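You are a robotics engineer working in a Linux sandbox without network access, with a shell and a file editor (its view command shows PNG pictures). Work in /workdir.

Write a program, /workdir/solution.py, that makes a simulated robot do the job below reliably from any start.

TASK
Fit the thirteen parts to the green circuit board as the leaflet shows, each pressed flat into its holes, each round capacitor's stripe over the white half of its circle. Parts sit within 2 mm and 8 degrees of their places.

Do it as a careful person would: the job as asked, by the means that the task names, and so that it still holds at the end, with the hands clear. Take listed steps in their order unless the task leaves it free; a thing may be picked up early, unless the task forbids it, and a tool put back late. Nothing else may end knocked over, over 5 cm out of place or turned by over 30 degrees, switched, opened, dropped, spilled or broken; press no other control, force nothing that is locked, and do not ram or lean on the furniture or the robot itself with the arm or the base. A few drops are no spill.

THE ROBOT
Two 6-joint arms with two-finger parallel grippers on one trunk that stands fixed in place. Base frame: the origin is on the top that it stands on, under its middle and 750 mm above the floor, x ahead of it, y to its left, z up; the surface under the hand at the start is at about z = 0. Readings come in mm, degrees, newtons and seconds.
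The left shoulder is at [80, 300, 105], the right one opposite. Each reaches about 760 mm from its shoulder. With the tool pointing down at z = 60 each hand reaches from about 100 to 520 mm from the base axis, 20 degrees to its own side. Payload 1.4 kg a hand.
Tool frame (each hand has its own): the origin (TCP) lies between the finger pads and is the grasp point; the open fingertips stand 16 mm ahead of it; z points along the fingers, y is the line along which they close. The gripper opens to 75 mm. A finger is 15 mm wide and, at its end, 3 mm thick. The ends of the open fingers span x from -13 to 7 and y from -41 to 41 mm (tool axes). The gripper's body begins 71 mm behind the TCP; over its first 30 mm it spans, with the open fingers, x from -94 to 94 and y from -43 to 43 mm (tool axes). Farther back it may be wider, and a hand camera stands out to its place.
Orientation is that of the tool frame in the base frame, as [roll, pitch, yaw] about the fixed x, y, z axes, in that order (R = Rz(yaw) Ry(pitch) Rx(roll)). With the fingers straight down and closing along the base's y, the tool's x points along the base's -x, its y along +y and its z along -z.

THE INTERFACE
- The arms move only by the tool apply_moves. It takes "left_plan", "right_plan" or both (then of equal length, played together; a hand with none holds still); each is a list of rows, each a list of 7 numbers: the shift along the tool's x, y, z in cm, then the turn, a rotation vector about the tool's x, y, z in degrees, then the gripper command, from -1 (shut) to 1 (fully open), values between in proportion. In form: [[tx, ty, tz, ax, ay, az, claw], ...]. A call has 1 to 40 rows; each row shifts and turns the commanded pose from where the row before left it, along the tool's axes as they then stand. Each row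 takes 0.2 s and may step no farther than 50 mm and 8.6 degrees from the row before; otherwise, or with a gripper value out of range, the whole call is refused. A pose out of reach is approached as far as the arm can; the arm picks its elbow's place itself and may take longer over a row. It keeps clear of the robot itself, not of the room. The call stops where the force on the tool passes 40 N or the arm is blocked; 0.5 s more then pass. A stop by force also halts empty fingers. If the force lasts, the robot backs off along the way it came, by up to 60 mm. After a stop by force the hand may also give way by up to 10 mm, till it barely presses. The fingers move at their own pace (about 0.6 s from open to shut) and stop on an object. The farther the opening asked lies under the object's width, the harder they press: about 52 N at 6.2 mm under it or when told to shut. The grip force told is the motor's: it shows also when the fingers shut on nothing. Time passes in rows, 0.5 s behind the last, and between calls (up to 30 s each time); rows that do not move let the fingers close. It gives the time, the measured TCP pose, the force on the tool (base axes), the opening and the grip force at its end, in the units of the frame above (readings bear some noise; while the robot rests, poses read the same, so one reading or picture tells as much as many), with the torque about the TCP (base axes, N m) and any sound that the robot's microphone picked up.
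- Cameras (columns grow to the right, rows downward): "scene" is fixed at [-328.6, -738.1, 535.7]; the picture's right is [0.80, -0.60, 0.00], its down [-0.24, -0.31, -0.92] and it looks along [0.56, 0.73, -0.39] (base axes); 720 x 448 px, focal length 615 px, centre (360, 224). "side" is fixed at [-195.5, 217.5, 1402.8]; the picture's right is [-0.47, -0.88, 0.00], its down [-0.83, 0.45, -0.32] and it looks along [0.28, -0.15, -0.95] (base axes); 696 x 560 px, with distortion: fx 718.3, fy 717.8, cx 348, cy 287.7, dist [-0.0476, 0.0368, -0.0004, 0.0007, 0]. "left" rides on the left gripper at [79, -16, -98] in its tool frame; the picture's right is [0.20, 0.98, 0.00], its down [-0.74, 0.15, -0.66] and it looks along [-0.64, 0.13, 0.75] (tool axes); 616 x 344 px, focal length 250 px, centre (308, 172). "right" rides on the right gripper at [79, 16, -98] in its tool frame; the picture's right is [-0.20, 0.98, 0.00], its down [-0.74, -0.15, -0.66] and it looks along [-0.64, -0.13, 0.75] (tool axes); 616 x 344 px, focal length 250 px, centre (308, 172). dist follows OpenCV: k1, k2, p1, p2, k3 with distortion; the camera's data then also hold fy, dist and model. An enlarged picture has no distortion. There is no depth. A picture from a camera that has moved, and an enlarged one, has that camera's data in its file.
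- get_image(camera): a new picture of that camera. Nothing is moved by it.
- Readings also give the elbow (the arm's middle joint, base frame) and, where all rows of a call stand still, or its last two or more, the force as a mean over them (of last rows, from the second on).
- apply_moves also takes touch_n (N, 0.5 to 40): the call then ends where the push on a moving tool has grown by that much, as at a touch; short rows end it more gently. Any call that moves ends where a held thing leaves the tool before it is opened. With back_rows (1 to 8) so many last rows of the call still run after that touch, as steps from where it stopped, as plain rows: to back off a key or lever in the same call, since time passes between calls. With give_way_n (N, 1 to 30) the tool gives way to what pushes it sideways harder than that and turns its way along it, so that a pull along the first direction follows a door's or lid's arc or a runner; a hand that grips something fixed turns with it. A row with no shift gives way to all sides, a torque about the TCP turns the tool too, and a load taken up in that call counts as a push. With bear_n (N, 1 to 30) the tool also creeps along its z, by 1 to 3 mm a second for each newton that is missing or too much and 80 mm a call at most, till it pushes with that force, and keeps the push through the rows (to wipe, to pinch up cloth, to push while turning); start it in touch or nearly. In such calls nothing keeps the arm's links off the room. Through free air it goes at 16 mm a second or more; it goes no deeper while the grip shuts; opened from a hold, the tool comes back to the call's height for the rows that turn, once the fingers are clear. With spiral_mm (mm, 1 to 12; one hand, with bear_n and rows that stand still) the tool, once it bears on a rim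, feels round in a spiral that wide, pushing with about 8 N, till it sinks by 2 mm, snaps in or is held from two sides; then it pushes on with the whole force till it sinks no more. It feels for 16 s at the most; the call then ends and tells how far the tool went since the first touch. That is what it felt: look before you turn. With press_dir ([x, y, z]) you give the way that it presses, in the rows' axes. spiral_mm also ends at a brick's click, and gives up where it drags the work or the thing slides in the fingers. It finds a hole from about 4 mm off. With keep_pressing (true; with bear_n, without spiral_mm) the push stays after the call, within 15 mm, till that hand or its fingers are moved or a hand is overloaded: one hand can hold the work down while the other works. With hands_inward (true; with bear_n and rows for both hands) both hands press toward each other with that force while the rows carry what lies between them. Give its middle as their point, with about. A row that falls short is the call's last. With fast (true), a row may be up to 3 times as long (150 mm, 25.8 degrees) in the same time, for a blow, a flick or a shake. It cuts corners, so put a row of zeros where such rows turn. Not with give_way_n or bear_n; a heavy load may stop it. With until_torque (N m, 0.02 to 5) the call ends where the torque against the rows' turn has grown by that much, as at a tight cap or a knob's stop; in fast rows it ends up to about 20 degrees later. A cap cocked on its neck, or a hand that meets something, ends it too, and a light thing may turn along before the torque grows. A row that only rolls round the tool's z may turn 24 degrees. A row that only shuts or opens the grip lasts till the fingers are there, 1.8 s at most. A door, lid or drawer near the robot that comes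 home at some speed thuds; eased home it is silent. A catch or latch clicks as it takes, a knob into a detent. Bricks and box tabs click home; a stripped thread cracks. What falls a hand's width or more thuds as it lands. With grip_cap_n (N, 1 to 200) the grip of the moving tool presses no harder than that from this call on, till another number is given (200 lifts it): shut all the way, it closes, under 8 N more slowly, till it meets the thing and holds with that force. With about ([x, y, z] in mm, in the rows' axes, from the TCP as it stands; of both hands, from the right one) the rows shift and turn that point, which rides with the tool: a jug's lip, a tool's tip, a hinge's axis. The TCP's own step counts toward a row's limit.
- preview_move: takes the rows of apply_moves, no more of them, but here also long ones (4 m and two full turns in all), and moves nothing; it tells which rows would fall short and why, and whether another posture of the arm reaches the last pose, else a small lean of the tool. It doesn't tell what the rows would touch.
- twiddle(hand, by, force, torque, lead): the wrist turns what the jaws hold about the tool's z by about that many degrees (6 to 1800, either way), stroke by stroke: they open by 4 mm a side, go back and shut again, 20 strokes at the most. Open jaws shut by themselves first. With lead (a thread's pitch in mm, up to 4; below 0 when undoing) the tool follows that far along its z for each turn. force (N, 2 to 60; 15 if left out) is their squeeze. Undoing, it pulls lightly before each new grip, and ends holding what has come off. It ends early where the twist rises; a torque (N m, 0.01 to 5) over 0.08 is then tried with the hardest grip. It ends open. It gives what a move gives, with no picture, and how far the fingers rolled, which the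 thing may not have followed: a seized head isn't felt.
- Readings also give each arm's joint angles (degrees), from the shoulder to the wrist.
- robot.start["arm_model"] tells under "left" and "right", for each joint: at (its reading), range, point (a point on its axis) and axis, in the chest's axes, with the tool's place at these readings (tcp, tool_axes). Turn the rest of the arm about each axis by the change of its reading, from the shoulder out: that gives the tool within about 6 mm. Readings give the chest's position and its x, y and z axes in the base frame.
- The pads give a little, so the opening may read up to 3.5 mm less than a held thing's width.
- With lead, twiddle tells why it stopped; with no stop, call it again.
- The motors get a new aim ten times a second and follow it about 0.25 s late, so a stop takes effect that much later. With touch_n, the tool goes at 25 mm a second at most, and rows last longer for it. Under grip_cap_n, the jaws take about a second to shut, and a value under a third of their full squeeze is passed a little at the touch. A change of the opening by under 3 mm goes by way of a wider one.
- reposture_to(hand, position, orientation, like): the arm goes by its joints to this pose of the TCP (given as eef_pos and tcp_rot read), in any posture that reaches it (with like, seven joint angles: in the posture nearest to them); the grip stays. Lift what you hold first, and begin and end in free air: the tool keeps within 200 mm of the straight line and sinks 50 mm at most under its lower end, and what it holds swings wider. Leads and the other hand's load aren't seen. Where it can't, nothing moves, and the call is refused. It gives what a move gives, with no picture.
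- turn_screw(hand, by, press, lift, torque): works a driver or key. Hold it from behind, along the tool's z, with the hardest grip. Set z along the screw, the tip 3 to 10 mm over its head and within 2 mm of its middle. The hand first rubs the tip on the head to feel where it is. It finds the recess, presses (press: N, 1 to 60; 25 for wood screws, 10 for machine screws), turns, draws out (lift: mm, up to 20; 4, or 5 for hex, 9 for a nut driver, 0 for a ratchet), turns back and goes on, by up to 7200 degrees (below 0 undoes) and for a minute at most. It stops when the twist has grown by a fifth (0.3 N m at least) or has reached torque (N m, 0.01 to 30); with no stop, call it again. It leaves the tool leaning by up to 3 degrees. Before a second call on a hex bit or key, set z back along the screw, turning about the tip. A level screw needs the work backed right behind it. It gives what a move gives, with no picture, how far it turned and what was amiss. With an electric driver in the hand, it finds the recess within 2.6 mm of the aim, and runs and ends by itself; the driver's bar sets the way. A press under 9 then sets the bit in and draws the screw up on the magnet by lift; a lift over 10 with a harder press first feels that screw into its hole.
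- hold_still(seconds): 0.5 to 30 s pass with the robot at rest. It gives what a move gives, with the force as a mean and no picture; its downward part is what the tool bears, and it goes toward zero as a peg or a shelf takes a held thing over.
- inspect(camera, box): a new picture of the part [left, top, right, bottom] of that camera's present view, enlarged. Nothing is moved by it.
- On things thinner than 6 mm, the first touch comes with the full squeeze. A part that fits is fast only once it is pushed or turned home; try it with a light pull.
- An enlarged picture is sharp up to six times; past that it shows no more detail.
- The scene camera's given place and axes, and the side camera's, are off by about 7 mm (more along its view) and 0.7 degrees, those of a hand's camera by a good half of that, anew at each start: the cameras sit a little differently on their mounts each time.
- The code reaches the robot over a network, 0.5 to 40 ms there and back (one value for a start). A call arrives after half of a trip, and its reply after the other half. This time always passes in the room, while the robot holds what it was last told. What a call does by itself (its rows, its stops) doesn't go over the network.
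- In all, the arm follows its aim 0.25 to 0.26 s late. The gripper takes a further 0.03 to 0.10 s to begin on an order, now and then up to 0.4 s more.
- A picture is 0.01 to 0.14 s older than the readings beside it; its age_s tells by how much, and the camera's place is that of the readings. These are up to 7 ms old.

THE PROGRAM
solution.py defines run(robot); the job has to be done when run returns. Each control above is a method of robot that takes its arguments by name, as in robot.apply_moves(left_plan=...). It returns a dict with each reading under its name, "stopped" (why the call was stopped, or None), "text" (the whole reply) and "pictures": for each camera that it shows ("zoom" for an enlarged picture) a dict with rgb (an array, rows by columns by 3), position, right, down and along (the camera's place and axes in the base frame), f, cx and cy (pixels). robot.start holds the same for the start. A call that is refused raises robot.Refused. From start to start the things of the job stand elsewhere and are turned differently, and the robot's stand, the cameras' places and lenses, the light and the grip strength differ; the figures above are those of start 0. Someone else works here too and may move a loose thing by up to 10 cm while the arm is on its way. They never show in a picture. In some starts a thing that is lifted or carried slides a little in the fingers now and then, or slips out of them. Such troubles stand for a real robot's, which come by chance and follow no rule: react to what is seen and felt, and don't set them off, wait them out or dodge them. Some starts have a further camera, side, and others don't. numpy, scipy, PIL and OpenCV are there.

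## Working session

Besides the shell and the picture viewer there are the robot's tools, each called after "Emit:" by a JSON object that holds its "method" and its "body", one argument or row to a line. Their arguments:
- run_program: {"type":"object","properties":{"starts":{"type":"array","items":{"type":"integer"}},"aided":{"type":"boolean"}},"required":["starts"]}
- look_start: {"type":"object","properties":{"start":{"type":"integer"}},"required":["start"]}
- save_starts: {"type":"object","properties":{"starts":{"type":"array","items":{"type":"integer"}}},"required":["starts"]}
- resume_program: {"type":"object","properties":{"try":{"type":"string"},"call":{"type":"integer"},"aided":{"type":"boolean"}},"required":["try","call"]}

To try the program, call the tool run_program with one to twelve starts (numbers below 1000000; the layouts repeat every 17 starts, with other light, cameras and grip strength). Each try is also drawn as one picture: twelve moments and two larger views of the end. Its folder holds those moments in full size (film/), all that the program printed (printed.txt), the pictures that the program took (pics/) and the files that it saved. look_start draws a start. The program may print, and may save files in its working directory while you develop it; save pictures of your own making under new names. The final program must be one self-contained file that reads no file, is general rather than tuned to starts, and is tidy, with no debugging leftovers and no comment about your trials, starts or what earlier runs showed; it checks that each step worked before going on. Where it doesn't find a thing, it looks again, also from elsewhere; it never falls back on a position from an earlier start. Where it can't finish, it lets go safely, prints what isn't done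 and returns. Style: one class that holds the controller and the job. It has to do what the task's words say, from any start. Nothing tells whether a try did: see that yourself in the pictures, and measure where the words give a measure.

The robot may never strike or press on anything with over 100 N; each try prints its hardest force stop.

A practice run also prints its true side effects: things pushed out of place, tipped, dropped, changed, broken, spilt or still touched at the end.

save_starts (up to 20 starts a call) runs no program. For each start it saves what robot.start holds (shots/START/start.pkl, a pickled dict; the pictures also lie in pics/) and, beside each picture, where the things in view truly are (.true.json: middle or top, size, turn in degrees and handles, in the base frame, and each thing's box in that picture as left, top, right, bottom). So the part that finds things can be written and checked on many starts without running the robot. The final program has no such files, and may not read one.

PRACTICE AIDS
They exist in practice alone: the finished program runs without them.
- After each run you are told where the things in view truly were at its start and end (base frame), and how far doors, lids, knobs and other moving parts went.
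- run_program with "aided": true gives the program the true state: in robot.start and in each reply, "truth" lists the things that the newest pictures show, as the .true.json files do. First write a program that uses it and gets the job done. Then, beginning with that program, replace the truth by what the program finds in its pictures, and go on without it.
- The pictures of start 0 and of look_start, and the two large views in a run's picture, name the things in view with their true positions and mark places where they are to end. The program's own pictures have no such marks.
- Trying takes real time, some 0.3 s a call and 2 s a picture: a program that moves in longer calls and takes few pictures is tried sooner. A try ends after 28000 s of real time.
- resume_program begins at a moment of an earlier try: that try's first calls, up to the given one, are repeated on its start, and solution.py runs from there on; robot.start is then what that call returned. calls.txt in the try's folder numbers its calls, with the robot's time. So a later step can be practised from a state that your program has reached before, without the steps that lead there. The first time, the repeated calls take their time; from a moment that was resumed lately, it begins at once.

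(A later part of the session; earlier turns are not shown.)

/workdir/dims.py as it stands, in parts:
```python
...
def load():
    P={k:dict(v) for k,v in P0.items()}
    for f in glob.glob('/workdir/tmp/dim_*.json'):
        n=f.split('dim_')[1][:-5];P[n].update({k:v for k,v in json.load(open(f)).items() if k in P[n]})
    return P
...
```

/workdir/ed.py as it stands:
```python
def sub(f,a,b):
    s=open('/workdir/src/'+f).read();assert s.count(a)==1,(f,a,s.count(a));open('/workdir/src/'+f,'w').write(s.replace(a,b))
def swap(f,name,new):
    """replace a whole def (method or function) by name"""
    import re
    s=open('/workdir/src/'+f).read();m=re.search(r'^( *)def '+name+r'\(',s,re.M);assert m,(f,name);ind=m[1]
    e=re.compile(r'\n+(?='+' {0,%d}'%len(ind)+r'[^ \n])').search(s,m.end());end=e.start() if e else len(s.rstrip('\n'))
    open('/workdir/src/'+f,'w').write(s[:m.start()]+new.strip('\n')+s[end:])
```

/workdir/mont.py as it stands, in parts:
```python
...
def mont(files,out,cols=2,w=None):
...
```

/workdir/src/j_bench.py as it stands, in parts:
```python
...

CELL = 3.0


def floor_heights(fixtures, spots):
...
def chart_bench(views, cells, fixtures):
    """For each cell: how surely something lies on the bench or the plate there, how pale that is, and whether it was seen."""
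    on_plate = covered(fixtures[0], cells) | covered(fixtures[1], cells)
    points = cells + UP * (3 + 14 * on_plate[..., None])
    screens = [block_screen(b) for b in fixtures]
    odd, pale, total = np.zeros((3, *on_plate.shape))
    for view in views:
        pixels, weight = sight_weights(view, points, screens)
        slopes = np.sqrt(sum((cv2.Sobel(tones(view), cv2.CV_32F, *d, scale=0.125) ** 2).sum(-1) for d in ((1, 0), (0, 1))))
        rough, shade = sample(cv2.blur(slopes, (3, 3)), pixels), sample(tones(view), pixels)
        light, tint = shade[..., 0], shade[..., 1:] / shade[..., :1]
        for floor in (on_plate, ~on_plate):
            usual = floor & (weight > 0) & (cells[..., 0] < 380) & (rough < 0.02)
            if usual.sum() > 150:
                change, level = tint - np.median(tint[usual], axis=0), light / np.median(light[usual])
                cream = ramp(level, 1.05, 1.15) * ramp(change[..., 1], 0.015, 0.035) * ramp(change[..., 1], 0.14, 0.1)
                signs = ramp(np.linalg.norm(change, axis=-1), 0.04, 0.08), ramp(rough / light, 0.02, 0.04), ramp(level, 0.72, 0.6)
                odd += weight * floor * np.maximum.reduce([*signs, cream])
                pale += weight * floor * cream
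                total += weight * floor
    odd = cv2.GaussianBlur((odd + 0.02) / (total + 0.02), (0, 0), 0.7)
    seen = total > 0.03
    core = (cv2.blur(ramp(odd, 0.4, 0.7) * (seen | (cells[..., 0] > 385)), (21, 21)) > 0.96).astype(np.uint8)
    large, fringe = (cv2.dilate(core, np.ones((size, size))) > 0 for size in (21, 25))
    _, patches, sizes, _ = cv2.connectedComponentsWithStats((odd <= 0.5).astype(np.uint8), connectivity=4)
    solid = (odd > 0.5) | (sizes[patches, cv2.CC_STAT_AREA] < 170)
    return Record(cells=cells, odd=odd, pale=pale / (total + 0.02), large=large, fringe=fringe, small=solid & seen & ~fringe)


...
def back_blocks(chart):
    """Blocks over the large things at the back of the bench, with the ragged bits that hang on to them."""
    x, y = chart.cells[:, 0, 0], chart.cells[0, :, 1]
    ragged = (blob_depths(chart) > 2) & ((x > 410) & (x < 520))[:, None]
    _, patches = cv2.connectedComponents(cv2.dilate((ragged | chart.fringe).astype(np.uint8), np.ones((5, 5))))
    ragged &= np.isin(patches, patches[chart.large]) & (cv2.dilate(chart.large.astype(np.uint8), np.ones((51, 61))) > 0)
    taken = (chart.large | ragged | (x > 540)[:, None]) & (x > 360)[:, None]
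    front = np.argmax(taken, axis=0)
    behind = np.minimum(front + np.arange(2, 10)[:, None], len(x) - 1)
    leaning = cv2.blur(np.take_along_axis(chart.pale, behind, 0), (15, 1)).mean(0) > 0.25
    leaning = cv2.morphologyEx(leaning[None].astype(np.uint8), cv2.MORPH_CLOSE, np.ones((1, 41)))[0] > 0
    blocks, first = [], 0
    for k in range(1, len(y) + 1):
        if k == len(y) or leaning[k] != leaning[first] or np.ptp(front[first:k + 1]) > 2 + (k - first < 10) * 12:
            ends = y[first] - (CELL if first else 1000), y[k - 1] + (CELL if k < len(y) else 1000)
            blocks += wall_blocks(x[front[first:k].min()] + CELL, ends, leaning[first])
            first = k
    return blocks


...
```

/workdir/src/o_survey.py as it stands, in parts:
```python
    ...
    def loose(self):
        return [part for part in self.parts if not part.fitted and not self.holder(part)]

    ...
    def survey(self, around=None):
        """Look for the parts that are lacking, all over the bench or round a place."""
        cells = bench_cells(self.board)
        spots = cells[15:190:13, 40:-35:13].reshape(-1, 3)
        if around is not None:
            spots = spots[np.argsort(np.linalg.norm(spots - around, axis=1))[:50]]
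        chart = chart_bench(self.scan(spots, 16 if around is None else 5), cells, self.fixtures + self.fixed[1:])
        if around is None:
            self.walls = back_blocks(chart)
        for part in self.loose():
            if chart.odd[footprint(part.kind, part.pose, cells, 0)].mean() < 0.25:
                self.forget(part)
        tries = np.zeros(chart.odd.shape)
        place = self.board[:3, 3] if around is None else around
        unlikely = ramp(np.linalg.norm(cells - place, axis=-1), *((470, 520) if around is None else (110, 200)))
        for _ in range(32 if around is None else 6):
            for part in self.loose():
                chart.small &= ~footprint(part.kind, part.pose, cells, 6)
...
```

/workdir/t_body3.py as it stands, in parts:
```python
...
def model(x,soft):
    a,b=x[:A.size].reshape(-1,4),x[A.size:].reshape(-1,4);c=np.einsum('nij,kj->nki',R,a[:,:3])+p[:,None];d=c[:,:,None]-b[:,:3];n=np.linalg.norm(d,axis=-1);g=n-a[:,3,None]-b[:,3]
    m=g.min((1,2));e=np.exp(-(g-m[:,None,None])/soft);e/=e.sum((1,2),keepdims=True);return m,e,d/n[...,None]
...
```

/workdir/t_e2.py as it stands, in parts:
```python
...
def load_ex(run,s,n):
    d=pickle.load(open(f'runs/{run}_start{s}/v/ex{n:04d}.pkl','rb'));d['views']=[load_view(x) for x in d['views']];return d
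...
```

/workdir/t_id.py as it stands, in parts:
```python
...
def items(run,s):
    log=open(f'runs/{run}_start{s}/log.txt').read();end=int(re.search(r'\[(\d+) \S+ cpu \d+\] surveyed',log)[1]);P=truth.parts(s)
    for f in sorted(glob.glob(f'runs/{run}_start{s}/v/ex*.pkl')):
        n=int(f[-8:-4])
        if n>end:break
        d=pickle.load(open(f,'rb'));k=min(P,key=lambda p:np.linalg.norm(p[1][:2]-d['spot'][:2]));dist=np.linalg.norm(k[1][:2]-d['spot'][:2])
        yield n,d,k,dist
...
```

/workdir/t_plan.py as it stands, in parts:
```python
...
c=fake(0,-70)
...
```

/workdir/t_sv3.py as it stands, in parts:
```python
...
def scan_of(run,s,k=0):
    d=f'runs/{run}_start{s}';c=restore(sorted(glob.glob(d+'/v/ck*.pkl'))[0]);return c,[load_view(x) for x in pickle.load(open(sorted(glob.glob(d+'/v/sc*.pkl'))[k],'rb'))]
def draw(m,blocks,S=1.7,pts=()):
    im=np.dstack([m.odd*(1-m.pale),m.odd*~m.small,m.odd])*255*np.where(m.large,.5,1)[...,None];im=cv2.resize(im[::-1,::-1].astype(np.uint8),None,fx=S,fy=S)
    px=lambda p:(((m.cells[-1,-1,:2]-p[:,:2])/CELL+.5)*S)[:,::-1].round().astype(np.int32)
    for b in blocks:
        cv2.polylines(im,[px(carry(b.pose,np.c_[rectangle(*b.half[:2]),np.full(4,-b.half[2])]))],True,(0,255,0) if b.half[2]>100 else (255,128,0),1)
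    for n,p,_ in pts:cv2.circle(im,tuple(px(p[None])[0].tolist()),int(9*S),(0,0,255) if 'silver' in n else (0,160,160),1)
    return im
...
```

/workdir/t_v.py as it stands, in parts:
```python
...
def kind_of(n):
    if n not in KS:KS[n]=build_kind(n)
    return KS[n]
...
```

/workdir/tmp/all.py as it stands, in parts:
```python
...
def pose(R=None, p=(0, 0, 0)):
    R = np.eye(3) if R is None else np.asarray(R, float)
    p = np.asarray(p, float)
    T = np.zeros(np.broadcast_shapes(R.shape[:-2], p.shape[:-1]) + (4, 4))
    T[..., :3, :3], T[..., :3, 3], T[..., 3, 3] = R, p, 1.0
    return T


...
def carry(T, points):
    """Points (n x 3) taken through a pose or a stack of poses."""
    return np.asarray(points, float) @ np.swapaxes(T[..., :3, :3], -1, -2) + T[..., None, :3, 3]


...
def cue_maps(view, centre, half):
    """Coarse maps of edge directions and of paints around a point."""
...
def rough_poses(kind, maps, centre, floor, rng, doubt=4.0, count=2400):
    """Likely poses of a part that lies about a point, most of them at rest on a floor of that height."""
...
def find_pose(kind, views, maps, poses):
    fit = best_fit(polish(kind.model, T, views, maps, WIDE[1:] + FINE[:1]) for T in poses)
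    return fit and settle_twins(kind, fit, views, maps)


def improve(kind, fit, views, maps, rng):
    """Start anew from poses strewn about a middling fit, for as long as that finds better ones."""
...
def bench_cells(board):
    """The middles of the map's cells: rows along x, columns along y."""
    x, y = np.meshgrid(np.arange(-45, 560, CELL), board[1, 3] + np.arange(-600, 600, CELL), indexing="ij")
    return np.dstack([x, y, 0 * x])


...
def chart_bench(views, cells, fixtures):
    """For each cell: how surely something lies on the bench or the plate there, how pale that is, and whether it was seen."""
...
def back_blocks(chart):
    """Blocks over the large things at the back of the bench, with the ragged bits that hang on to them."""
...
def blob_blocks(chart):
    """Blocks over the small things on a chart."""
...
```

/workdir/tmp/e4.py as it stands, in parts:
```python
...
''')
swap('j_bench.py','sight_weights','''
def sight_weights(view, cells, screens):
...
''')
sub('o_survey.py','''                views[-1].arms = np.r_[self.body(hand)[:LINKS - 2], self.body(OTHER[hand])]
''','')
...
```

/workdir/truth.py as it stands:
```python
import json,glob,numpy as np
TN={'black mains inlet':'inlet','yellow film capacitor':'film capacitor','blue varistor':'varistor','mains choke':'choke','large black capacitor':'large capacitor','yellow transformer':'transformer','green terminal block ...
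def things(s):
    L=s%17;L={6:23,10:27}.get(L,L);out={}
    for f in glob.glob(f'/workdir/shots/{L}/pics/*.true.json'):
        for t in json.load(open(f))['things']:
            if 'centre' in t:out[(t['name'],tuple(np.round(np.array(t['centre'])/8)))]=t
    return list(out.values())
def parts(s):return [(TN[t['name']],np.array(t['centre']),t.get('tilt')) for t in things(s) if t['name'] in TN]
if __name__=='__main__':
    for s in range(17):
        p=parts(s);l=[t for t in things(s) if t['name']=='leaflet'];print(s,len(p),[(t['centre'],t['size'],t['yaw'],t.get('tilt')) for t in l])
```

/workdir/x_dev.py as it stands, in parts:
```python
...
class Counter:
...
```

View /workdir/tmp/a.png

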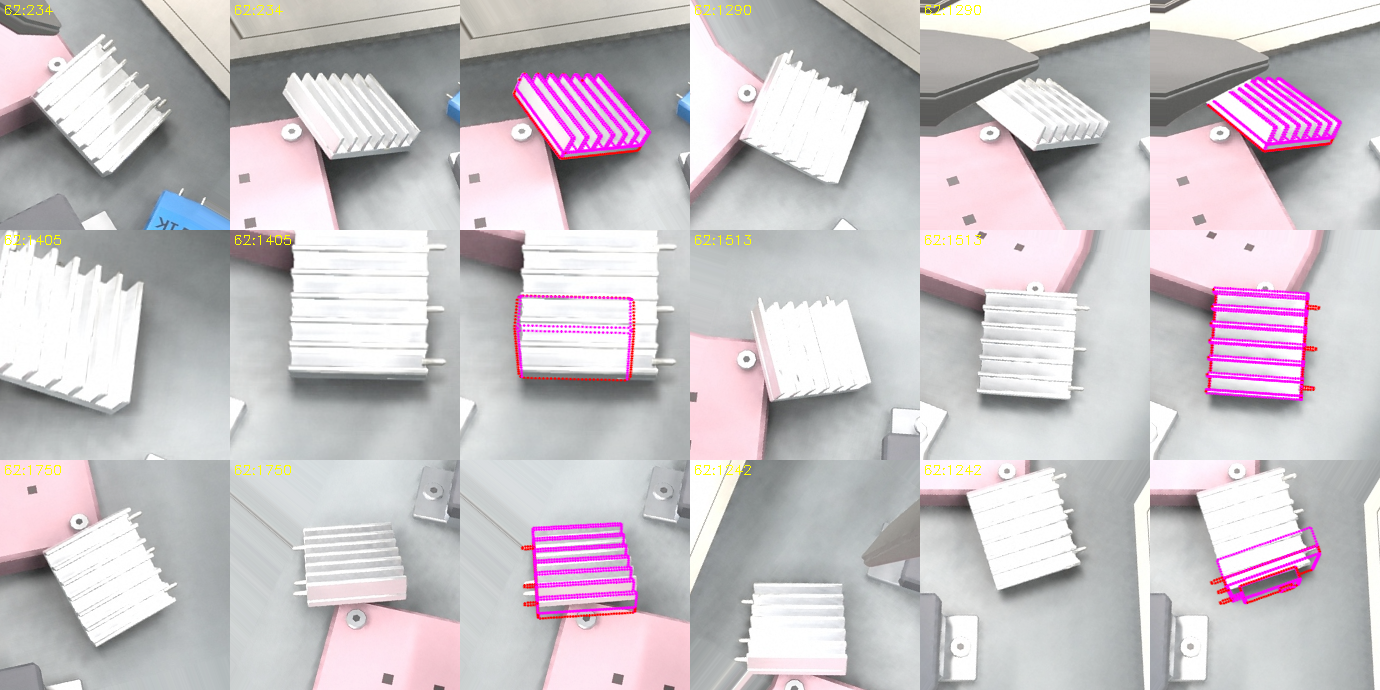

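```bash
cd /workdir && export OMP_NUM_THREADS=1 && cat t_ck.py t_ex.py | head -40; cat t_sv3.py; ls runs/027_start62/v | grep -E "^(sc|ck1[2-8])" | tr '\n' ' '; cat src/g_space.py | sed -n 1,137p | grep -n "def \|^[A-Z_]* =" 
```

```text
from dev import *
from t_ex import load_view
def restore(f):
    d=pickle.load(open(f,'rb'));c=fake();d.pop('n');d.pop('start_pictures');vars(c).update(d)
    c.parts=[Record(**{**p,'kind':c.kinds[p['kind']]}) for p in d['parts']];c.held={h:None if i is None else c.parts[i] for h,i in d['held'].items()};c.fixed=stand_blocks();c.fixtures=fixture_blocks(c.board);return c
if __name__=='__main__':
  import time
  for s in map(int,sys.argv[2:]):
    fs=sorted(glob.glob(f'runs/{sys.argv[1]}_start{s}/v/ck*.pkl'))
    if len(fs)<2:continue
    c=restore(fs[1]);print('==',s,'board',c.board[:3,3])
    for h in HANDS:put(c,h,REST)
    for p in c.parts:
        p.slot=next(shift(u,v,0) for n,u,v in STEPS if n==p.kind.name);t=time.time();r=c.plan_pick(p,p.pose)
        if not r or r.cost>9:print('  ',p.kind.name,carry(p.pose,[p.kind.centre])[0].round(),'board uv',carry(inv(c.board)@p.pose,[p.kind.centre])[0].round(),p.pose[2,:3],r and (r.hand,round(r.cost,1)))
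from dev import *
def load_view(d):
    v=Record(**{k:x for k,x in d.items() if k!='jpg'});v.rgb=cv2.imdecode(d['jpg'],1)[:,:,::-1].copy();v.tones=None;return v
if __name__=='__main__':
    ims=[]
    for f in sorted(glob.glob(sys.argv[1]+'/v/ex*.pkl'))[:8]:
        d=pickle.load(open(f,'rb'))
        for x in d['views']:
            v=load_view(x);im=v.rgb[:,:,::-1].copy();p=project(v,np.r_[d['spot'][:2],d['floor']+10])[0]
            cv2.circle(im,tuple(p.astype(int).tolist()),4,(0,0,255),1);cv2.putText(im,f[-10:-4]+' '+v.hand+' '+d['kinds'][0]+' '+str(v.white.round(2)),(5,20),0,.6,(0,0,255),2);ims.append(cv2.resize(im,None,fx=.55,fy=.55))
    cv2.imwrite('tmp/a.png',np.vstack([np.hstack(ims[i:i+4]) for i in range(0,len(ims)-3,4)]))
from t_ck import *
import truth
def scan_of(run,s,k=0):
    d=f'runs/{run}_start{s}';c=restore(sorted(glob.glob(d+'/v/ck*.pkl'))[0]);return c,[load_view(x) for x in pickle.load(open(sorted(glob.glob(d+'/v/sc*.pkl'))[k],'rb'))]
def draw(m,blocks,S=1.7,pts=()):
    im=np.dstack([m.odd*(1-m.pale),m.odd*~m.small,m.odd])*255*np.where(m.large,.5,1)[...,None];im=cv2.resize(im[::-1,::-1].astype(np.uint8),None,fx=S,fy=S)
    px=lambda p:(((m.cells[-1,-1,:2]-p[:,:2])/CELL+.5)*S)[:,::-1].round().astype(np.int32)
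    for b in blocks:
        cv2.polylines(im,[px(carry(b.pose,np.c_[rectangle(*b.half[:2]),np.full(4,-b.half[2])]))],True,(0,255,0) if b.half[2]>100 else (255,128,0),1)
    for n,p,_ in pts:cv2.circle(im,tuple(px(p[None])[0].tolist()),int(9*S),(0,0,255) if 'silver' in n else (0,160,160),1)
    return im
if __name__=='__main__':
  ims=[]
  for s in map(int,sys.argv[2:]):
    c,vs=scan_of(sys.argv[1],s)
    cells=bench_cells(c.board);m=chart_bench(vs,cells,c.fixtures+c.fixed[1:]);w=back_blocks(m)
    ims.append(draw(m,w+blob_blocks(m),pts=truth.parts(s)))
  mont(ims,'tmp/a.png',2)
ck1217.pkl ck1226.pkl ck1235.pkl ck1242.pkl ck1319.pkl ck1612.pkl ck1798.pkl ck1806.pkl ck1825.pkl ck1846.pkl ck1855.pkl ck1867.pkl ck1894.pkl sc0195.pkl sc1259.pkl sc1373.pkl sc1665.pkl 5:def block(frame, x, y, z, is_round=False):
11:def gaps(balls, blocks, horizon=40.0):
29:def place_balls(T, balls):
34:def ball_gaps(one, two):
46:def finger_skin(width):
56:def finger_balls(width):
63:def hand_balls(hand):
71:UPPER_BALLS = ((0.35, 46), (0.6, 44), (0.8, 48))
72:FORE_BALLS = ((0, 0, 58), (32, 34, 58), (72, 58, 56), (125, 60, 46), (170, 60, 44), (210, 60, 42), (245, 60, 46))
73:WRIST_BALLS = ((-38, 22, 46), (0, 62, 42))
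74:LINKS = len(UPPER_BALLS + FORE_BALLS + WRIST_BALLS)
77:def arm_balls(hand, foot, q, tool_balls):
90:def stand_blocks():
100:def rod_gaps(balls, rods):
111:GUARD_FINGER = ((8, 40, 11, -1), (-9, 38, 7, 4), (-31, 43, -21, 7), (-2, 43, -27, 10), (-60, 48, -56, 14), (-84, 53, -60, 10),
113:GUARD_HAND = np.r_[GUARD_FINGER, np.multiply(GUARD_FINGER, (1, -1, 1, 1)),
115:GUARD_STAND = ((82, 215, 45, 82, 385, 45, 22), (38, 214, 45, 38, 386, 45, 22), (60, 204, 45, 60, 396, 45, 22),
119:def guard_gap(q):
130:def joint_path(hand, corners_q, pace=1.0):
```

```bash
cd /workdir && export OMP_NUM_THREADS=1 && cat > t_sv5.py <<'E'
from t_sv3 import *
ims=[]
for a in sys.argv[2:]:
    s,k=map(int,a.split(':'));c,vs=scan_of(sys.argv[1],s,k)
    cells=bench_cells(c.board);m=chart_bench(vs,cells,c.fixtures+c.fixed[1:]);w=back_blocks(m)
    ims.append(draw(m,w+blob_blocks(m),pts=truth.parts(s)))
    print(a,[(round(b.pose[0,3]-b.half[0]*b.pose[0,0]-b.half[2]*b.pose[0,2]),round(b.pose[1,3]-b.half[1]),round(b.pose[1,3]+b.half[1]),'lean' if b.half[2]>100 else 'low') for b in w])
mont(ims,'tmp/a.png',2)
E
python3 t_sv5.py 027 62:0 62:2 62:3; grep -n "^138[5-9]\|^139[01]" runs/027_start62/calls.txt | cut -c1-200
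```

```text
62:0 [(539, -1468, -357, 'lean'), (429, -1468, -357, 'low'), (620, -360, -348, 'lean'), (510, -360, -348, 'low'), (551, -351, -324, 'lean'), (441, -351, -324, 'low'), (656, -327, -57, 'lean'), (546, -327, -57, 'low'), (546, -60, -45, 'lean'), (423, -48, -15, 'lean'), (423, -18, -6, 'lean'), (533, -9, 6, 'lean'), (423, -9, 6, 'low'), (602, 3, 15, 'lean'), (492, 3, 15, 'low'), (527, 12, 147, 'lean'), (417, 12, 147, 'low'), (539, 144, 156, 'lean'), (429, 144, 156, 'low'), (417, 153, 237, 'lean'), (527, 234, 267, 'lean'), (417, 234, 267, 'low'), (545, 264, 297, 'lean'), (435, 264, 297, 'low'), (524, 294, 360, 'lean'), (414, 294, 360, 'low'), (414, 357, 363, 'lean'), (456, 360, 369, 'lean'), (414, 366, 378, 'lean'), (528, 375, 387, 'lean'), (417, 384, 396, 'lean'), (515, 393, 1729, 'lean'), (405, 393, 1729, 'low')]
62:2 [(500, -1468, -399, 'lean'), (390, -1468, -399, 'low'), (509, -402, -369, 'lean'), (399, -402, -369, 'low'), (533, -372, -357, 'lean'), (423, -372, -357, 'low'), (596, -360, -348, 'lean'), (486, -360, -348, 'low'), (551, -351, -327, 'lean'), (441, -351, -327, 'low'), (656, -330, -33, 'lean'), (546, -330, -33, 'low'), (557, -36, -30, 'lean'), (447, -36, -30, 'low'), (420, -33, 0, 'lean'), (429, -3, 9, 'lean'), (417, 6, 24, 'lean'), (527, 21, 141, 'lean'), (417, 21, 141, 'low'), (527, 138, 171, 'lean'), (417, 138, 171, 'low'), (527, 168, 210, 'lean'), (417, 168, 210, 'low'), (656, 207, 354, 'lean'), (546, 207, 354, 'low'), (524, 351, 390, 'lean'), (414, 351, 390, 'low'), (656, 387, 399, 'lean'), (546, 387, 399, 'low'), (512, 396, 672, 'lean'), (402, 396, 672, 'low'), (500, 669, 702, 'lean'), (390, 669, 702, 'low'), (500, 699, 1729, 'lean'), (390, 699, 1729, 'low')]
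62:3 [(506, -1468, -420, 'lean'), (396, -1468, -420, 'low'), (515, -423, -399, 'lean'), (405, -423, -399, 'low'), (536, -402, -369, 'lean'), (426, -402, -369, 'low'), (542, -372, -342, 'lean'), (432, -372, -342, 'low'), (656, -345, -48, 'lean'), (546, -345, -48, 'low'), (638, -51, 3, 'lean'), (528, -51, 3, 'low'), (569, 0, 33, 'lean'), (459, 0, 33, 'low'), (557, 30, 63, 'lean'), (447, 30, 63, 'low'), (560, 60, 108, 'lean'), (450, 60, 108, 'low'), (569, 105, 138, 'lean'), (459, 105, 138, 'low'), (581, 135, 153, 'lean'), (471, 135, 153, 'low'), (465, 150, 174, 'lean'), (578, 171, 180, 'lean'), (468, 171, 180, 'low'), (656, 177, 183, 'lean'), (546, 177, 183, 'low'), (581, 180, 198, 'lean'), (471, 180, 198, 'low'), (584, 195, 228, 'lean'), (474, 195, 228, 'low'), (587, 225, 258, 'lean'), (477, 225, 258, 'low'), (593, 255, 288, 'lean'), (483, 255, 288, 'low'), (599, 285, 318, 'lean'), (489, 285, 318, 'low'), (602, 315, 324, 'lean'), (492, 315, 324, 'low'), (617, 321, 333, 'lean'), (507, 321, 333, 'low'), (605, 330, 342, 'lean'), (495, 330, 342, 'low'), (656, 339, 348, 'lean'), (546, 339, 348, 'low'), (608, 345, 360, 'lean'), (498, 345, 360, 'low'), (656, 357, 363, 'lean'), (546, 357, 363, 'low'), (611, 360, 390, 'lean'), (501, 360, 390, 'low'), (656, 387, 399, 'lean'), (546, 387, 399, 'low'), (515, 396, 429, 'lean'), (405, 396, 429, 'low'), (515, 426, 1729, 'lean'), (405, 426, 1729, 'low')]
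1385:1385 1805.3 s apply_moves
1386:1386 1805.3 s inspect
1387:1387 1807.1 s preview_move
1388:1388 1812.6 s apply_moves
1389:1389 1812.7 s preview_move
1390:1390 1815.7 s apply_moves
1391:1391 1816.5 s reposture_to
```

View /workdir/tmp/a.png

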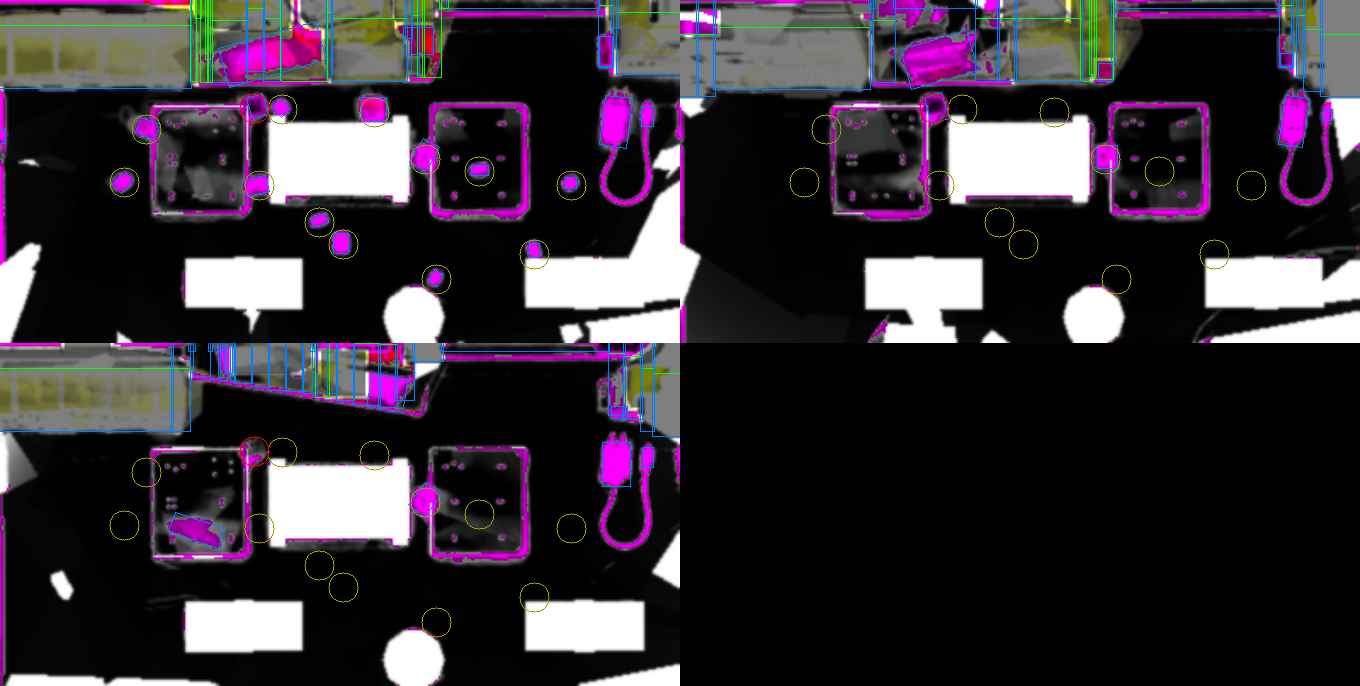

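```bash
cd /workdir && export OMP_NUM_THREADS=1 && cat truth.py | head -40; ls shots | tr '\n' ' '; python3 - <<'E'
import json,glob
f=sorted(glob.glob('/workdir/shots/11/pics/*.true.json'))
for g in f[:4]:
    d=json.load(open(g));print(g);
    for t in (d if isinstance(d,list) else d.get('things',d)):
        if 'capac' not in t['name']:print('  ',{k:v for k,v in t.items() if k!='box'})
    break
E
```

```text
import json,glob,numpy as np
TN={'black mains inlet':'inlet','yellow film capacitor':'film capacitor','blue varistor':'varistor','mains choke':'choke','large black capacitor':'large capacitor','yellow transformer':'transformer','green terminal block':'terminal','copper rod coil':'coil','small green capacitor':'small capacitor','silver heat sink':'silver heat sink','black heat sink':'black heat sink'}
def things(s):
    L=s%17;L={6:23,10:27}.get(L,L);out={}
    for f in glob.glob(f'/workdir/shots/{L}/pics/*.true.json'):
        for t in json.load(open(f))['things']:
            if 'centre' in t:out[(t['name'],tuple(np.round(np.array(t['centre'])/8)))]=t
    return list(out.values())
def parts(s):return [(TN[t['name']],np.array(t['centre']),t.get('tilt')) for t in things(s) if t['name'] in TN]
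if __name__=='__main__':
    for s in range(17):
        p=parts(s);l=[t for t in things(s) if t['name']=='leaflet'];print(s,len(p),[(t['centre'],t['size'],t['yaw'],t.get('tilt')) for t in l])
0 1 11 12 13 14 15 16 2 23 27 3 4 5 7 8 9 /workdir/shots/11/pics/000_left.true.json
   {'name': 'black mains inlet', 'centre': [238.0, 512.0, 8.0], 'size': [16.0, 24.0, 20.0], 'yaw': 37.0, 'tilt': 19, 'foot_top_z': [-4.0, 19.0]}
   {'name': 'blue varistor', 'centre': [368.0, 233.0, 4.0], 'size': [8.0, 18.0, 24.0], 'yaw': -146.0, 'tilt': 90, 'foot_top_z': [0.0, 8.0]}
   {'name': 'mains choke', 'centre': [233.0, 273.0, 12.0], 'size': [24.0, 18.0, 28.0], 'yaw': 71.0, 'tilt': 90, 'foot_top_z': [0.0, 24.0]}
   {'name': 'silver heat sink', 'centre': [369.0, 282.0, 10.0], 'size': [36.0, 14.0, 37.0], 'yaw': -71.0, 'tilt': 90, 'foot_top_z': [-4.0, 25.0]}
   {'name': 'yellow transformer', 'centre': [362.0, 71.0, 17.0], 'size': [36.0, 38.0, 34.0], 'yaw': 94.0, 'tilt': 0, 'foot_top_z': [0.0, 35.0]}
   {'name': 'black heat sink', 'centre': [279.0, -20.0, 14.0], 'size': [36.0, 14.0, 37.0], 'yaw': 180.0, 'tilt': 55, 'foot_top_z': [-3.0, 30.0]}
   {'name': 'green terminal block', 'centre': [233.0, -278.0, 6.0], 'size': [12.0, 16.0, 20.0], 'yaw': -54.0, 'tilt': 90, 'foot_top_z': [0.0, 12.0]}
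   {'name': 'copper rod coil', 'centre': [68.0, -39.0, 7.0], 'size': [13.0, 13.0, 26.0], 'yaw': -122.0, 'tilt': 90, 'foot_top_z': [0.0, 13.0]}
   {'name': 'yellow-label wall adapter', 'centre': [346.0, -354.0, 13.0], 'size': [36.0, 26.0, 93.0], 'yaw': -94.0, 'tilt': 90, 'foot_top_z': [0.0, 26.0]}
   {'name': 'leaflet', 'centre': [507.0, 176.0, 133.0], 'size': [420.0, 193.0, 265.0], 'yaw': -89.0, 'tilt': 0, 'foot_top_z': [0.0, 265.0]}
   {'name': 'small spares box', 'centre': [448.0, 435.0, 51.0], 'size': [58.0, 86.0, 34.0], 'yaw': -90.0, 'tilt': 0, 'foot_top_z': [34.0, 68.0]}
```

```bash
cd /workdir && export OMP_NUM_THREADS=1 && python3 - <<'E'
from truth import *
for s in range(17):
    T=things(s);l=[t for t in T if t['name']=='leaflet'][0];b=[t for t in T if 'board' in t['name'] and 'holder' not in t['name']]
    print(s,'board',b[0]['centre'][:2],b[0]['yaw'],'leaflet',l['centre'][:2],l['yaw'],'rel',np.subtract(l['centre'],b[0]['centre'])[:2],'|',[(t['name'][:12],t['centre'][:2],t['foot_top_z'][1]) for t in T if t['name'] not in TN and t['name']!='leaflet' and t['centre'][0]>390 and t['foot_top_z'][1]>90])
    print('      far parts',[(n[:8],int(p[0]),int(p[1])) for n,p,_ in parts(s) if p[0]>345])
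E
```

```text
Traceback (most recent call last):
  File "<stdin>", line 3, in <module>
IndexError: list index out of range
```

View /workdir/shots/11/pics/000_scene.png

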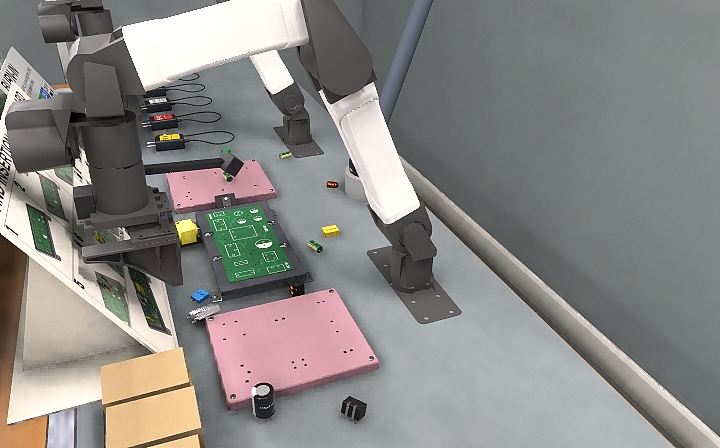

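```bash
cd /workdir && export OMP_NUM_THREADS=1 && python3 - <<'E'
from truth import *
import collections
print(collections.Counter(t['name'] for s in range(17) for t in things(s) if t['name'] not in TN))
for s in range(17):
    T=things(s);l=[t for t in T if t['name']=='leaflet'];b=[t for t in T if 'circuit' in t['name']]
    print(s,'board',b and (b[0]['centre'][:2],b[0]['yaw']),'leaflet',l and (l[0]['centre'][:2],l[0]['yaw']),'rel',b and l and np.subtract(l[0]['centre'],b[0]['centre'])[:2],'|',[(t['name'][:12],t['centre'][:2],t['foot_top_z'][1]) for t in T if t['name'] not in TN and t['name']!='leaflet' and t['centre'][0]>390 and t['foot_top_z'][1]>90])
    print('      far parts',[(n[:8],int(p[0]),int(p[1])) for n,p,_ in parts(s) if p[0]>345])
E
```

```text
Counter({'small spares box': 29, 'yellow-ring barrel plug': 7, 'yellow-label wall adapter': 6, 'leaflet': 6, 'red-label wall adapter': 3, 'burn-in chart': 2})
0 board [] leaflet [] rel [] | []
      far parts [('varistor', 369, -25), ('small ca', 374, -186), ('small ca', 412, -289), ('small ca', 421, -360)]
1 board [] leaflet [] rel [] | []
      far parts [('silver h', 373, 77), ('black he', 403, -250), ('terminal', 360, -43)]
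2 board [] leaflet ([482.0, 157.0], -90.0) rel [] | []
      far parts [('terminal', 355, -6)]
3 board [] leaflet [] rel [] | []
      far parts [('film cap', 374, 252), ('small ca', 383, -237)]
4 board [] leaflet [] rel [] | [('burn-in char', [609.0, -180.0], 187.0)]
      far parts [('silver h', 368, 567), ('terminal', 427, 49), ('small ca', 436, 191)]
5 board [] leaflet ([506.0, 190.0], -90.0) rel [] | []
      far parts [('black he', 386, -147)]
6 board [] leaflet [] rel [] | []
      far parts [('varistor', 372, 77), ('silver h', 354, 308), ('small ca', 350, -10), ('small ca', 431, -313)]
7 board [] leaflet [] rel [] | []
      far parts [('silver h', 365, 147), ('transfor', 347, 396), ('small ca', 481, -214)]
8 board [] leaflet ([503.0, 338.0], -89.0) rel [] | [('burn-in char', [609.0, -280.0], 187.0)]
      far parts [('varistor', 353, 368), ('coil', 495, 7), ('small ca', 448, 80)]
9 board [] leaflet [] rel [] | []
      far parts [('film cap', 347, 284), ('terminal', 358, -181)]
10 board [] leaflet ([505.0, 226.0], -90.0) rel [] | []
      far parts [('varistor', 375, 299), ('black he', 364, 140), ('small ca', 411, -91)]
11 board [] leaflet ([507.0, 176.0], -89.0) rel [] | []
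      far parts [('varistor', 368, 233), ('silver h', 369, 282), ('transfor', 362, 71)]
12 board [] leaflet [] rel [] | []
      far parts [('coil', 392, -247), ('small ca', 397, -317)]
13 board [] leaflet [] rel [] | []
      far parts [('film cap', 419, 213), ('small ca', 430, -292)]
14 board [] leaflet [] rel [] | []
      far parts [('varistor', 435, 61)]
15 board [] leaflet [] rel [] | []
      far parts [('inlet', 379, 374), ('film cap', 347, 468), ('black he', 426, -286), ('terminal', 495, -226)]
16 board [] leaflet ([508.0, 470.0], -91.0) rel [] | []
      far parts [('terminal', 365, 299), ('coil', 408, 159), ('small ca', 418, 46)]
```

```bash
cd /workdir && export OMP_NUM_THREADS=1 && cat > t_sv6.py <<'E'
from t_sv3 import *
ims=[]
for s in map(int,sys.argv[2:]):
    c,vs=scan_of(sys.argv[1],s)
    cells=bench_cells(c.board);m=chart_bench(vs,cells,c.fixtures+c.fixed[1:]);w=back_blocks(m) if back_blocks.__code__.co_argcount==1 else back_blocks(m,c.board)
    im=draw(m,w,pts=truth.parts(s))[:150].copy();cv2.putText(im,'%d y=%.0f'%(s,c.board[1,3]),(300,145),0,.5,(0,0,255),2);ims.append(im)
    print(s,s%17,c.board[:2,3].round(),[t['centre'][:2] for t in truth.things(s) if t['name']=='leaflet'])
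mont(ims,'tmp/a.png',2)
E
python3 t_sv6.py 027 51 52 53 54 55 56 57 58 59 60 61 62; ls runs | grep -E "^02[0-8]" | tr '\n' ' '
```

```text
51 0 [278. -70.] []
52 1 [282.  29.] []
53 2 [276. 132.] [[482.0, 157.0]]
54 3 [275. 132.] []
55 4 [271. 426.] []
56 5 [279. 174.] [[506.0, 190.0]]
57 6 [269. -71.] []
58 7 [274.  24.] []
59 8 [283. 333.] [[503.0, 338.0]]
60 9 [282.  37.] []
61 10 [271. 177.] [[505.0, 226.0]]
62 11 [279. 132.] [[507.0, 176.0]]
020_start34 020_start35 020_start36 020_start37 020_start38 020_start39 020_start40 020_start41 020_start42 020_start43 021_start35 021_start38 021_start41 021_start42 022_start34 022_start35 022_start36 022_start37 022_start38 022_start39 022_start40 022_start41 025_start35 025_start36 025_start37 025_start38 025_start39 025_start40 026_start0 026_start1 026_start2 026_start3 026_start4 026_start5 027_start51 027_start52 027_start53 027_start54 027_start55 027_start56 027_start57 027_start58 027_start59 027_start60 027_start61 027_start62 028_start108 028_start125 028_start142 028_start159 028_start63 028_start65 028_start66 028_start73 028_start74 028_start75 028_start77 028_start91 
```

View /workdir/tmp/a.png

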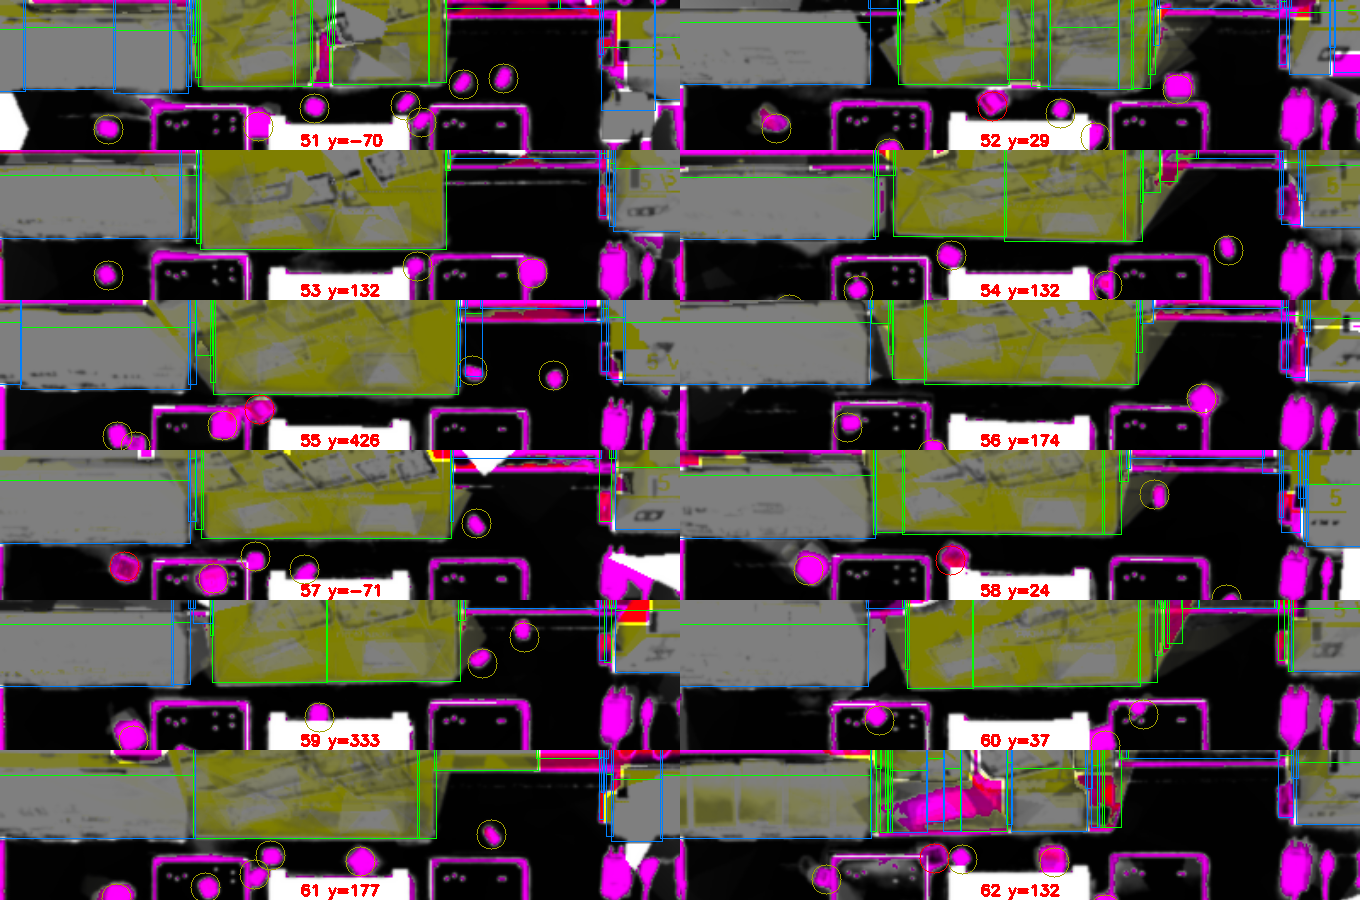

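```bash
cd /workdir && export OMP_NUM_THREADS=1 && cat dev.py | head -30 && python3 - <<'E'
from ed import *
sub('j_bench.py','''    leaning = cv2.morphologyEx(leaning[None].astype(np.uint8), cv2.MORPH_CLOSE, np.ones((1, 41)))[0] > 0
''','''    leaflet = (y - y.mean() > LEAFLET[0]) & (y - y.mean() < LEAFLET[1])
    front[leaflet] = min(np.percentile(front[leaflet], 20), np.argmax(x > 410))
    leaning = cv2.morphologyEx((leaning | leaflet)[None].astype(np.uint8), cv2.MORPH_CLOSE, np.ones((1, 41)))[0] > 0
''')
sub('j_bench.py','CELL = 3.0\n','CELL = 3.0\nLEAFLET = (-170.0, 265.0)  # the stretch along y, from the board\'s middle, that is kept clear of even where nothing shows\n')
sub('o_survey.py','''        if around is None:
            self.walls = back_blocks(chart)
        for part in self.loose():''','''        first = around is None and not self.parts
        if first:
            self.walls = back_blocks(chart)
        for part in self.loose():''')
sub('o_survey.py','''        if around is None:
            self.walls = back_blocks(chart)
            self.oddments''','''        if first:
            self.walls = back_blocks(chart)
            self.oddments''')
E
python3 build.py x_dev.py; python3 t_sv6.py 027 53 55 59 62
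```

```text
import glob,pickle,sys,os
_s=''.join(open(_f).read() for _f in sorted(glob.glob('/workdir/src/[a-z]_*.py')));open('/workdir/tmp/all.py','w').write(_s);exec(compile(_s,'/workdir/tmp/all.py','exec'))
np.set_printoptions(precision=2,suppress=True,linewidth=200)
from mont import mont
LONG=dict(trafo='transformer',small='small capacitor',large='large capacitor',silver='silver heat sink',black='black heat sink',film='film capacitor')
def mkview(p,C,doubt=1.5): return Record(rgb=p['rgb'],f=p['f'],centre=np.array([p['cx'],p['cy']])-.5,camera=C,doubt=doubt,screens=[],tones=None)
def overlay(model,T,view,slide=(0,0),S=340,pad=1.08,draw=True):
    ctr=carry(T,[model.middle])[0]+view.camera[:3,:2]@np.array(slide,float);C=view.camera;al=unit(ctr-C[:3,3]);r=unit(np.cross(al,UP+[.01,0,0]));R=np.stack([r,np.cross(al,r),al],1)
    f=S/2/(model.radius*pad)*np.linalg.norm(ctr-C[:3,3]);v=Record(camera=pose(R,C[:3,3]),f=f,centre=np.array([S/2-.5]*2))
    g=np.stack(np.meshgrid(np.arange(S),np.arange(S)),-1);rays=np.dstack([(g-v.centre)/f,np.ones((S,S))])@R.T
    im=sample(view.rgb,project(view,C[:3,3]+rays*100)[0]);im=(255*(im[:,:,::-1]/255.)**.7).astype(np.uint8).copy()
    if draw:
        p,a,w=seen_edges(model,carry(inv(T),[C[:3,3]])[0]);p=carry(T,p)+C[:3,:2]@np.array(slide,float);ok=unscreened(view,p)
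        for u,ww in zip(project(v,p[ok])[0],w[ok]): cv2.circle(im,tuple(np.round(u*16).astype(int).tolist()),11,(0,0,255) if ww>.45 else (255,0,255),-1,cv2.LINE_AA,4)
    return im

def fake(k=0,board_y=None):
    class R: start=pickle.load(open(f'/workdir/shots/{k}/start.pkl','rb'))
    c=BoardFitter(R);c.reply=dict(c.reply)
    for h in HANDS:put(c,h,REST)
    if board_y is not None:c.board=pose(rot([0,0,-90]),[275,board_y,22])
    return c
def put(c,h,q):
    T=forward(h,c.motor_joints(h,q));c.reply[h+'_eef_pos']=T[:3,3];c.reply[h+'_tcp_rot']=Rotation.from_matrix(T[:3,:3]).as_euler('xyz',degrees=True);c.aim[h]=T
2864 lines
53 2 [276. 132.] [[482.0, 157.0]]
55 4 [271. 426.] []
59 8 [283. 333.] [[503.0, 338.0]]
62 11 [279. 132.] [[507.0, 176.0]]
```

View /workdir/tmp/a.png

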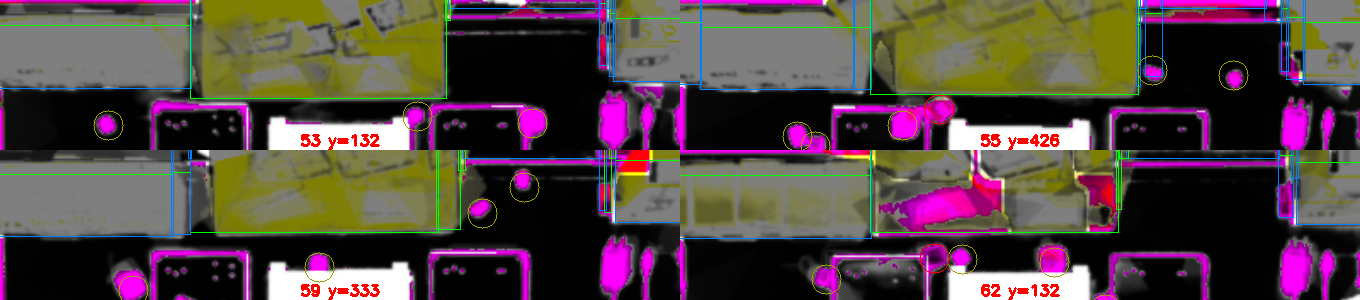

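```bash
cd /workdir && export OMP_NUM_THREADS=1 && python3 - <<'E'
from ed import *
sub('j_bench.py','''    return Record(cells=cells, odd=odd, pale=pale / (total + 0.02), large=large, fringe=fringe, small=solid & seen & ~fringe)
''','''    along = cells[0, :, 1] - cells[0, :, 1].mean()
    leaflet = (along > LEAFLET[0]) & (along < LEAFLET[1])
    small = solid & seen & ~fringe & ~(leaflet & (cells[..., 0] > 420))
    return Record(cells=cells, odd=odd, pale=pale / (total + 0.02), large=large, fringe=fringe, leaflet=leaflet, small=small)
''')
sub('j_bench.py','''    leaflet = (y - y.mean() > LEAFLET[0]) & (y - y.mean() < LEAFLET[1])
    front[leaflet] = min(np.percentile(front[leaflet], 20), np.argmax(x > 410))
    leaning = cv2.morphologyEx((leaning | leaflet)[None]''','''    front[chart.leaflet] = min(np.percentile(front[chart.leaflet], 20), np.argmax(x > 410))
    leaning = cv2.morphologyEx((leaning | chart.leaflet)[None]''')
E
cat > t_sil.py <<'E'
from t_e2 import *
import re
G=sys.modules['dev'].__dict__
k=kind_of('silver heat sink');out=[]
for s in map(int,sys.argv[2:]):
    log=open(f'runs/{sys.argv[1]}_start{s}/log.txt').read()
    known=[np.array(m.split(),float) for m in re.findall(r'\] silver heat sink \[(.*?)\] up',log)]
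    for m in re.finditer(r'\[(\d+) [^\n]*examine \[(.*?)\] (nothing 2|silver)',log):
        d=load_ex(sys.argv[1],s,int(m[1]))
        if k.name not in d['kinds']:continue
        floor=d['floor'];centre=np.r_[d['spot'][:2],floor+10];views=d['views'];rng=np.random.default_rng(0)
        maps=[cue_maps(v,centre,48) for v in views];p,sc=rough_poses(k,maps,centre,floor,rng,6.,4000)
        f=find_pose(k,views,maps,p)
        if f and f.score>15:
            f=improve(k,f,views,maps,rng);c=carry(f.pose,[k.model.middle])[0]
            print(s,m[1],m[3][:6],c.round(),'near' if min(np.linalg.norm(c-q) for q in known)<3 else 'FALSE','sup %.2f col %.2f score %.0f len %.0f'%(f.support,f.colour,f.score,f.length),flush=True)
E
(python3 t_sil.py 027 51 52 53 54 55 56 57 58 > tmp/s1.txt &  python3 t_sil.py 027 59 60 61 62 > tmp/s2.txt; wait); cat tmp/s1.txt tmp/s2.txt
```

```text
51 219 silver [115.   9.   7.] near sup 0.64 col 0.15 score 288 len 887
52 240 silver [381.  75.   6.] near sup 0.61 col 0.30 score 281 len 834
53 233 silver [153. 344.   5.] FALSE sup 0.53 col 0.16 score 188 len 837
54 241 silver [119. 430.   7.] near sup 0.70 col 0.17 score 288 len 720
54 1212 silver [149.  73.   6.] near sup 0.60 col 0.34 score 301 len 869
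55 262 silver [366. 563.   9.] near sup 0.57 col 0.33 score 254 len 821
55 1234 silver [198.  -7.   6.] near sup 0.62 col 0.33 score 294 len 795
56 241 silver [205. 539.   5.] near sup 0.61 col 0.13 score 253 len 860
56 287 nothin [ 306. -307.   20.] FALSE sup 0.37 col 0.06 score 21 len 791
56 1577 silver [131. -99.   8.] near sup 0.62 col 0.27 score 290 len 831
57 261 silver [347. 309.   6.] near sup 0.53 col 0.21 score 213 len 900
58 253 silver [365. 139.   6.] near sup 0.53 col 0.25 score 220 len 869
58 296 nothin [181. 253.  20.] FALSE sup 0.37 col 0.17 score 24 len 736
59 282 silver [276. 610.  19.] near sup 0.63 col 0.00 score 227 len 826
59 1518 silver [188. -77.   6.] near sup 0.55 col 0.08 score 189 len 883
60 215 silver [154. 281.   9.] near sup 0.60 col 0.15 score 229 len 792
61 228 silver [180. 306.   6.] near sup 0.55 col 0.20 score 225 len 869
62 228 nothin [437. 295.  14.] FALSE sup 0.49 col 0.07 score 99 len 707
62 234 silver [372. 285.  10.] near sup 0.61 col 0.11 score 198 len 684
62 292 silver [283. -19.  13.] near sup 0.58 col 0.11 score 204 len 795
62 344 nothin [458. 249.  13.] FALSE sup 0.40 col -0.10 score 15 len 797
62 361 nothin [438. 295.  10.] FALSE sup 0.46 col 0.18 score 87 len 681
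62 369 nothin [431. 302.  16.] FALSE sup 0.48 col 0.23 score 103 len 649
62 1290 nothin [372. 284.   9.] near sup 0.45 col 0.09 score 83 len 685
62 1399 nothin [444. 267.  20.] FALSE sup 0.38 col 0.12 score 30 len 721
62 1405 nothin [372. 286.   9.] near sup 0.39 col 0.11 score 53 len 826
62 1513 nothin [372. 285.  10.] near sup 0.49 col 0.07 score 122 len 809
62 1718 nothin [ 319. -348.   19.] FALSE sup 0.41 col 0.09 score 43 len 713
62 1750 silver [372. 285.  10.] near sup 0.53 col 0.16 score 170 len 773
```

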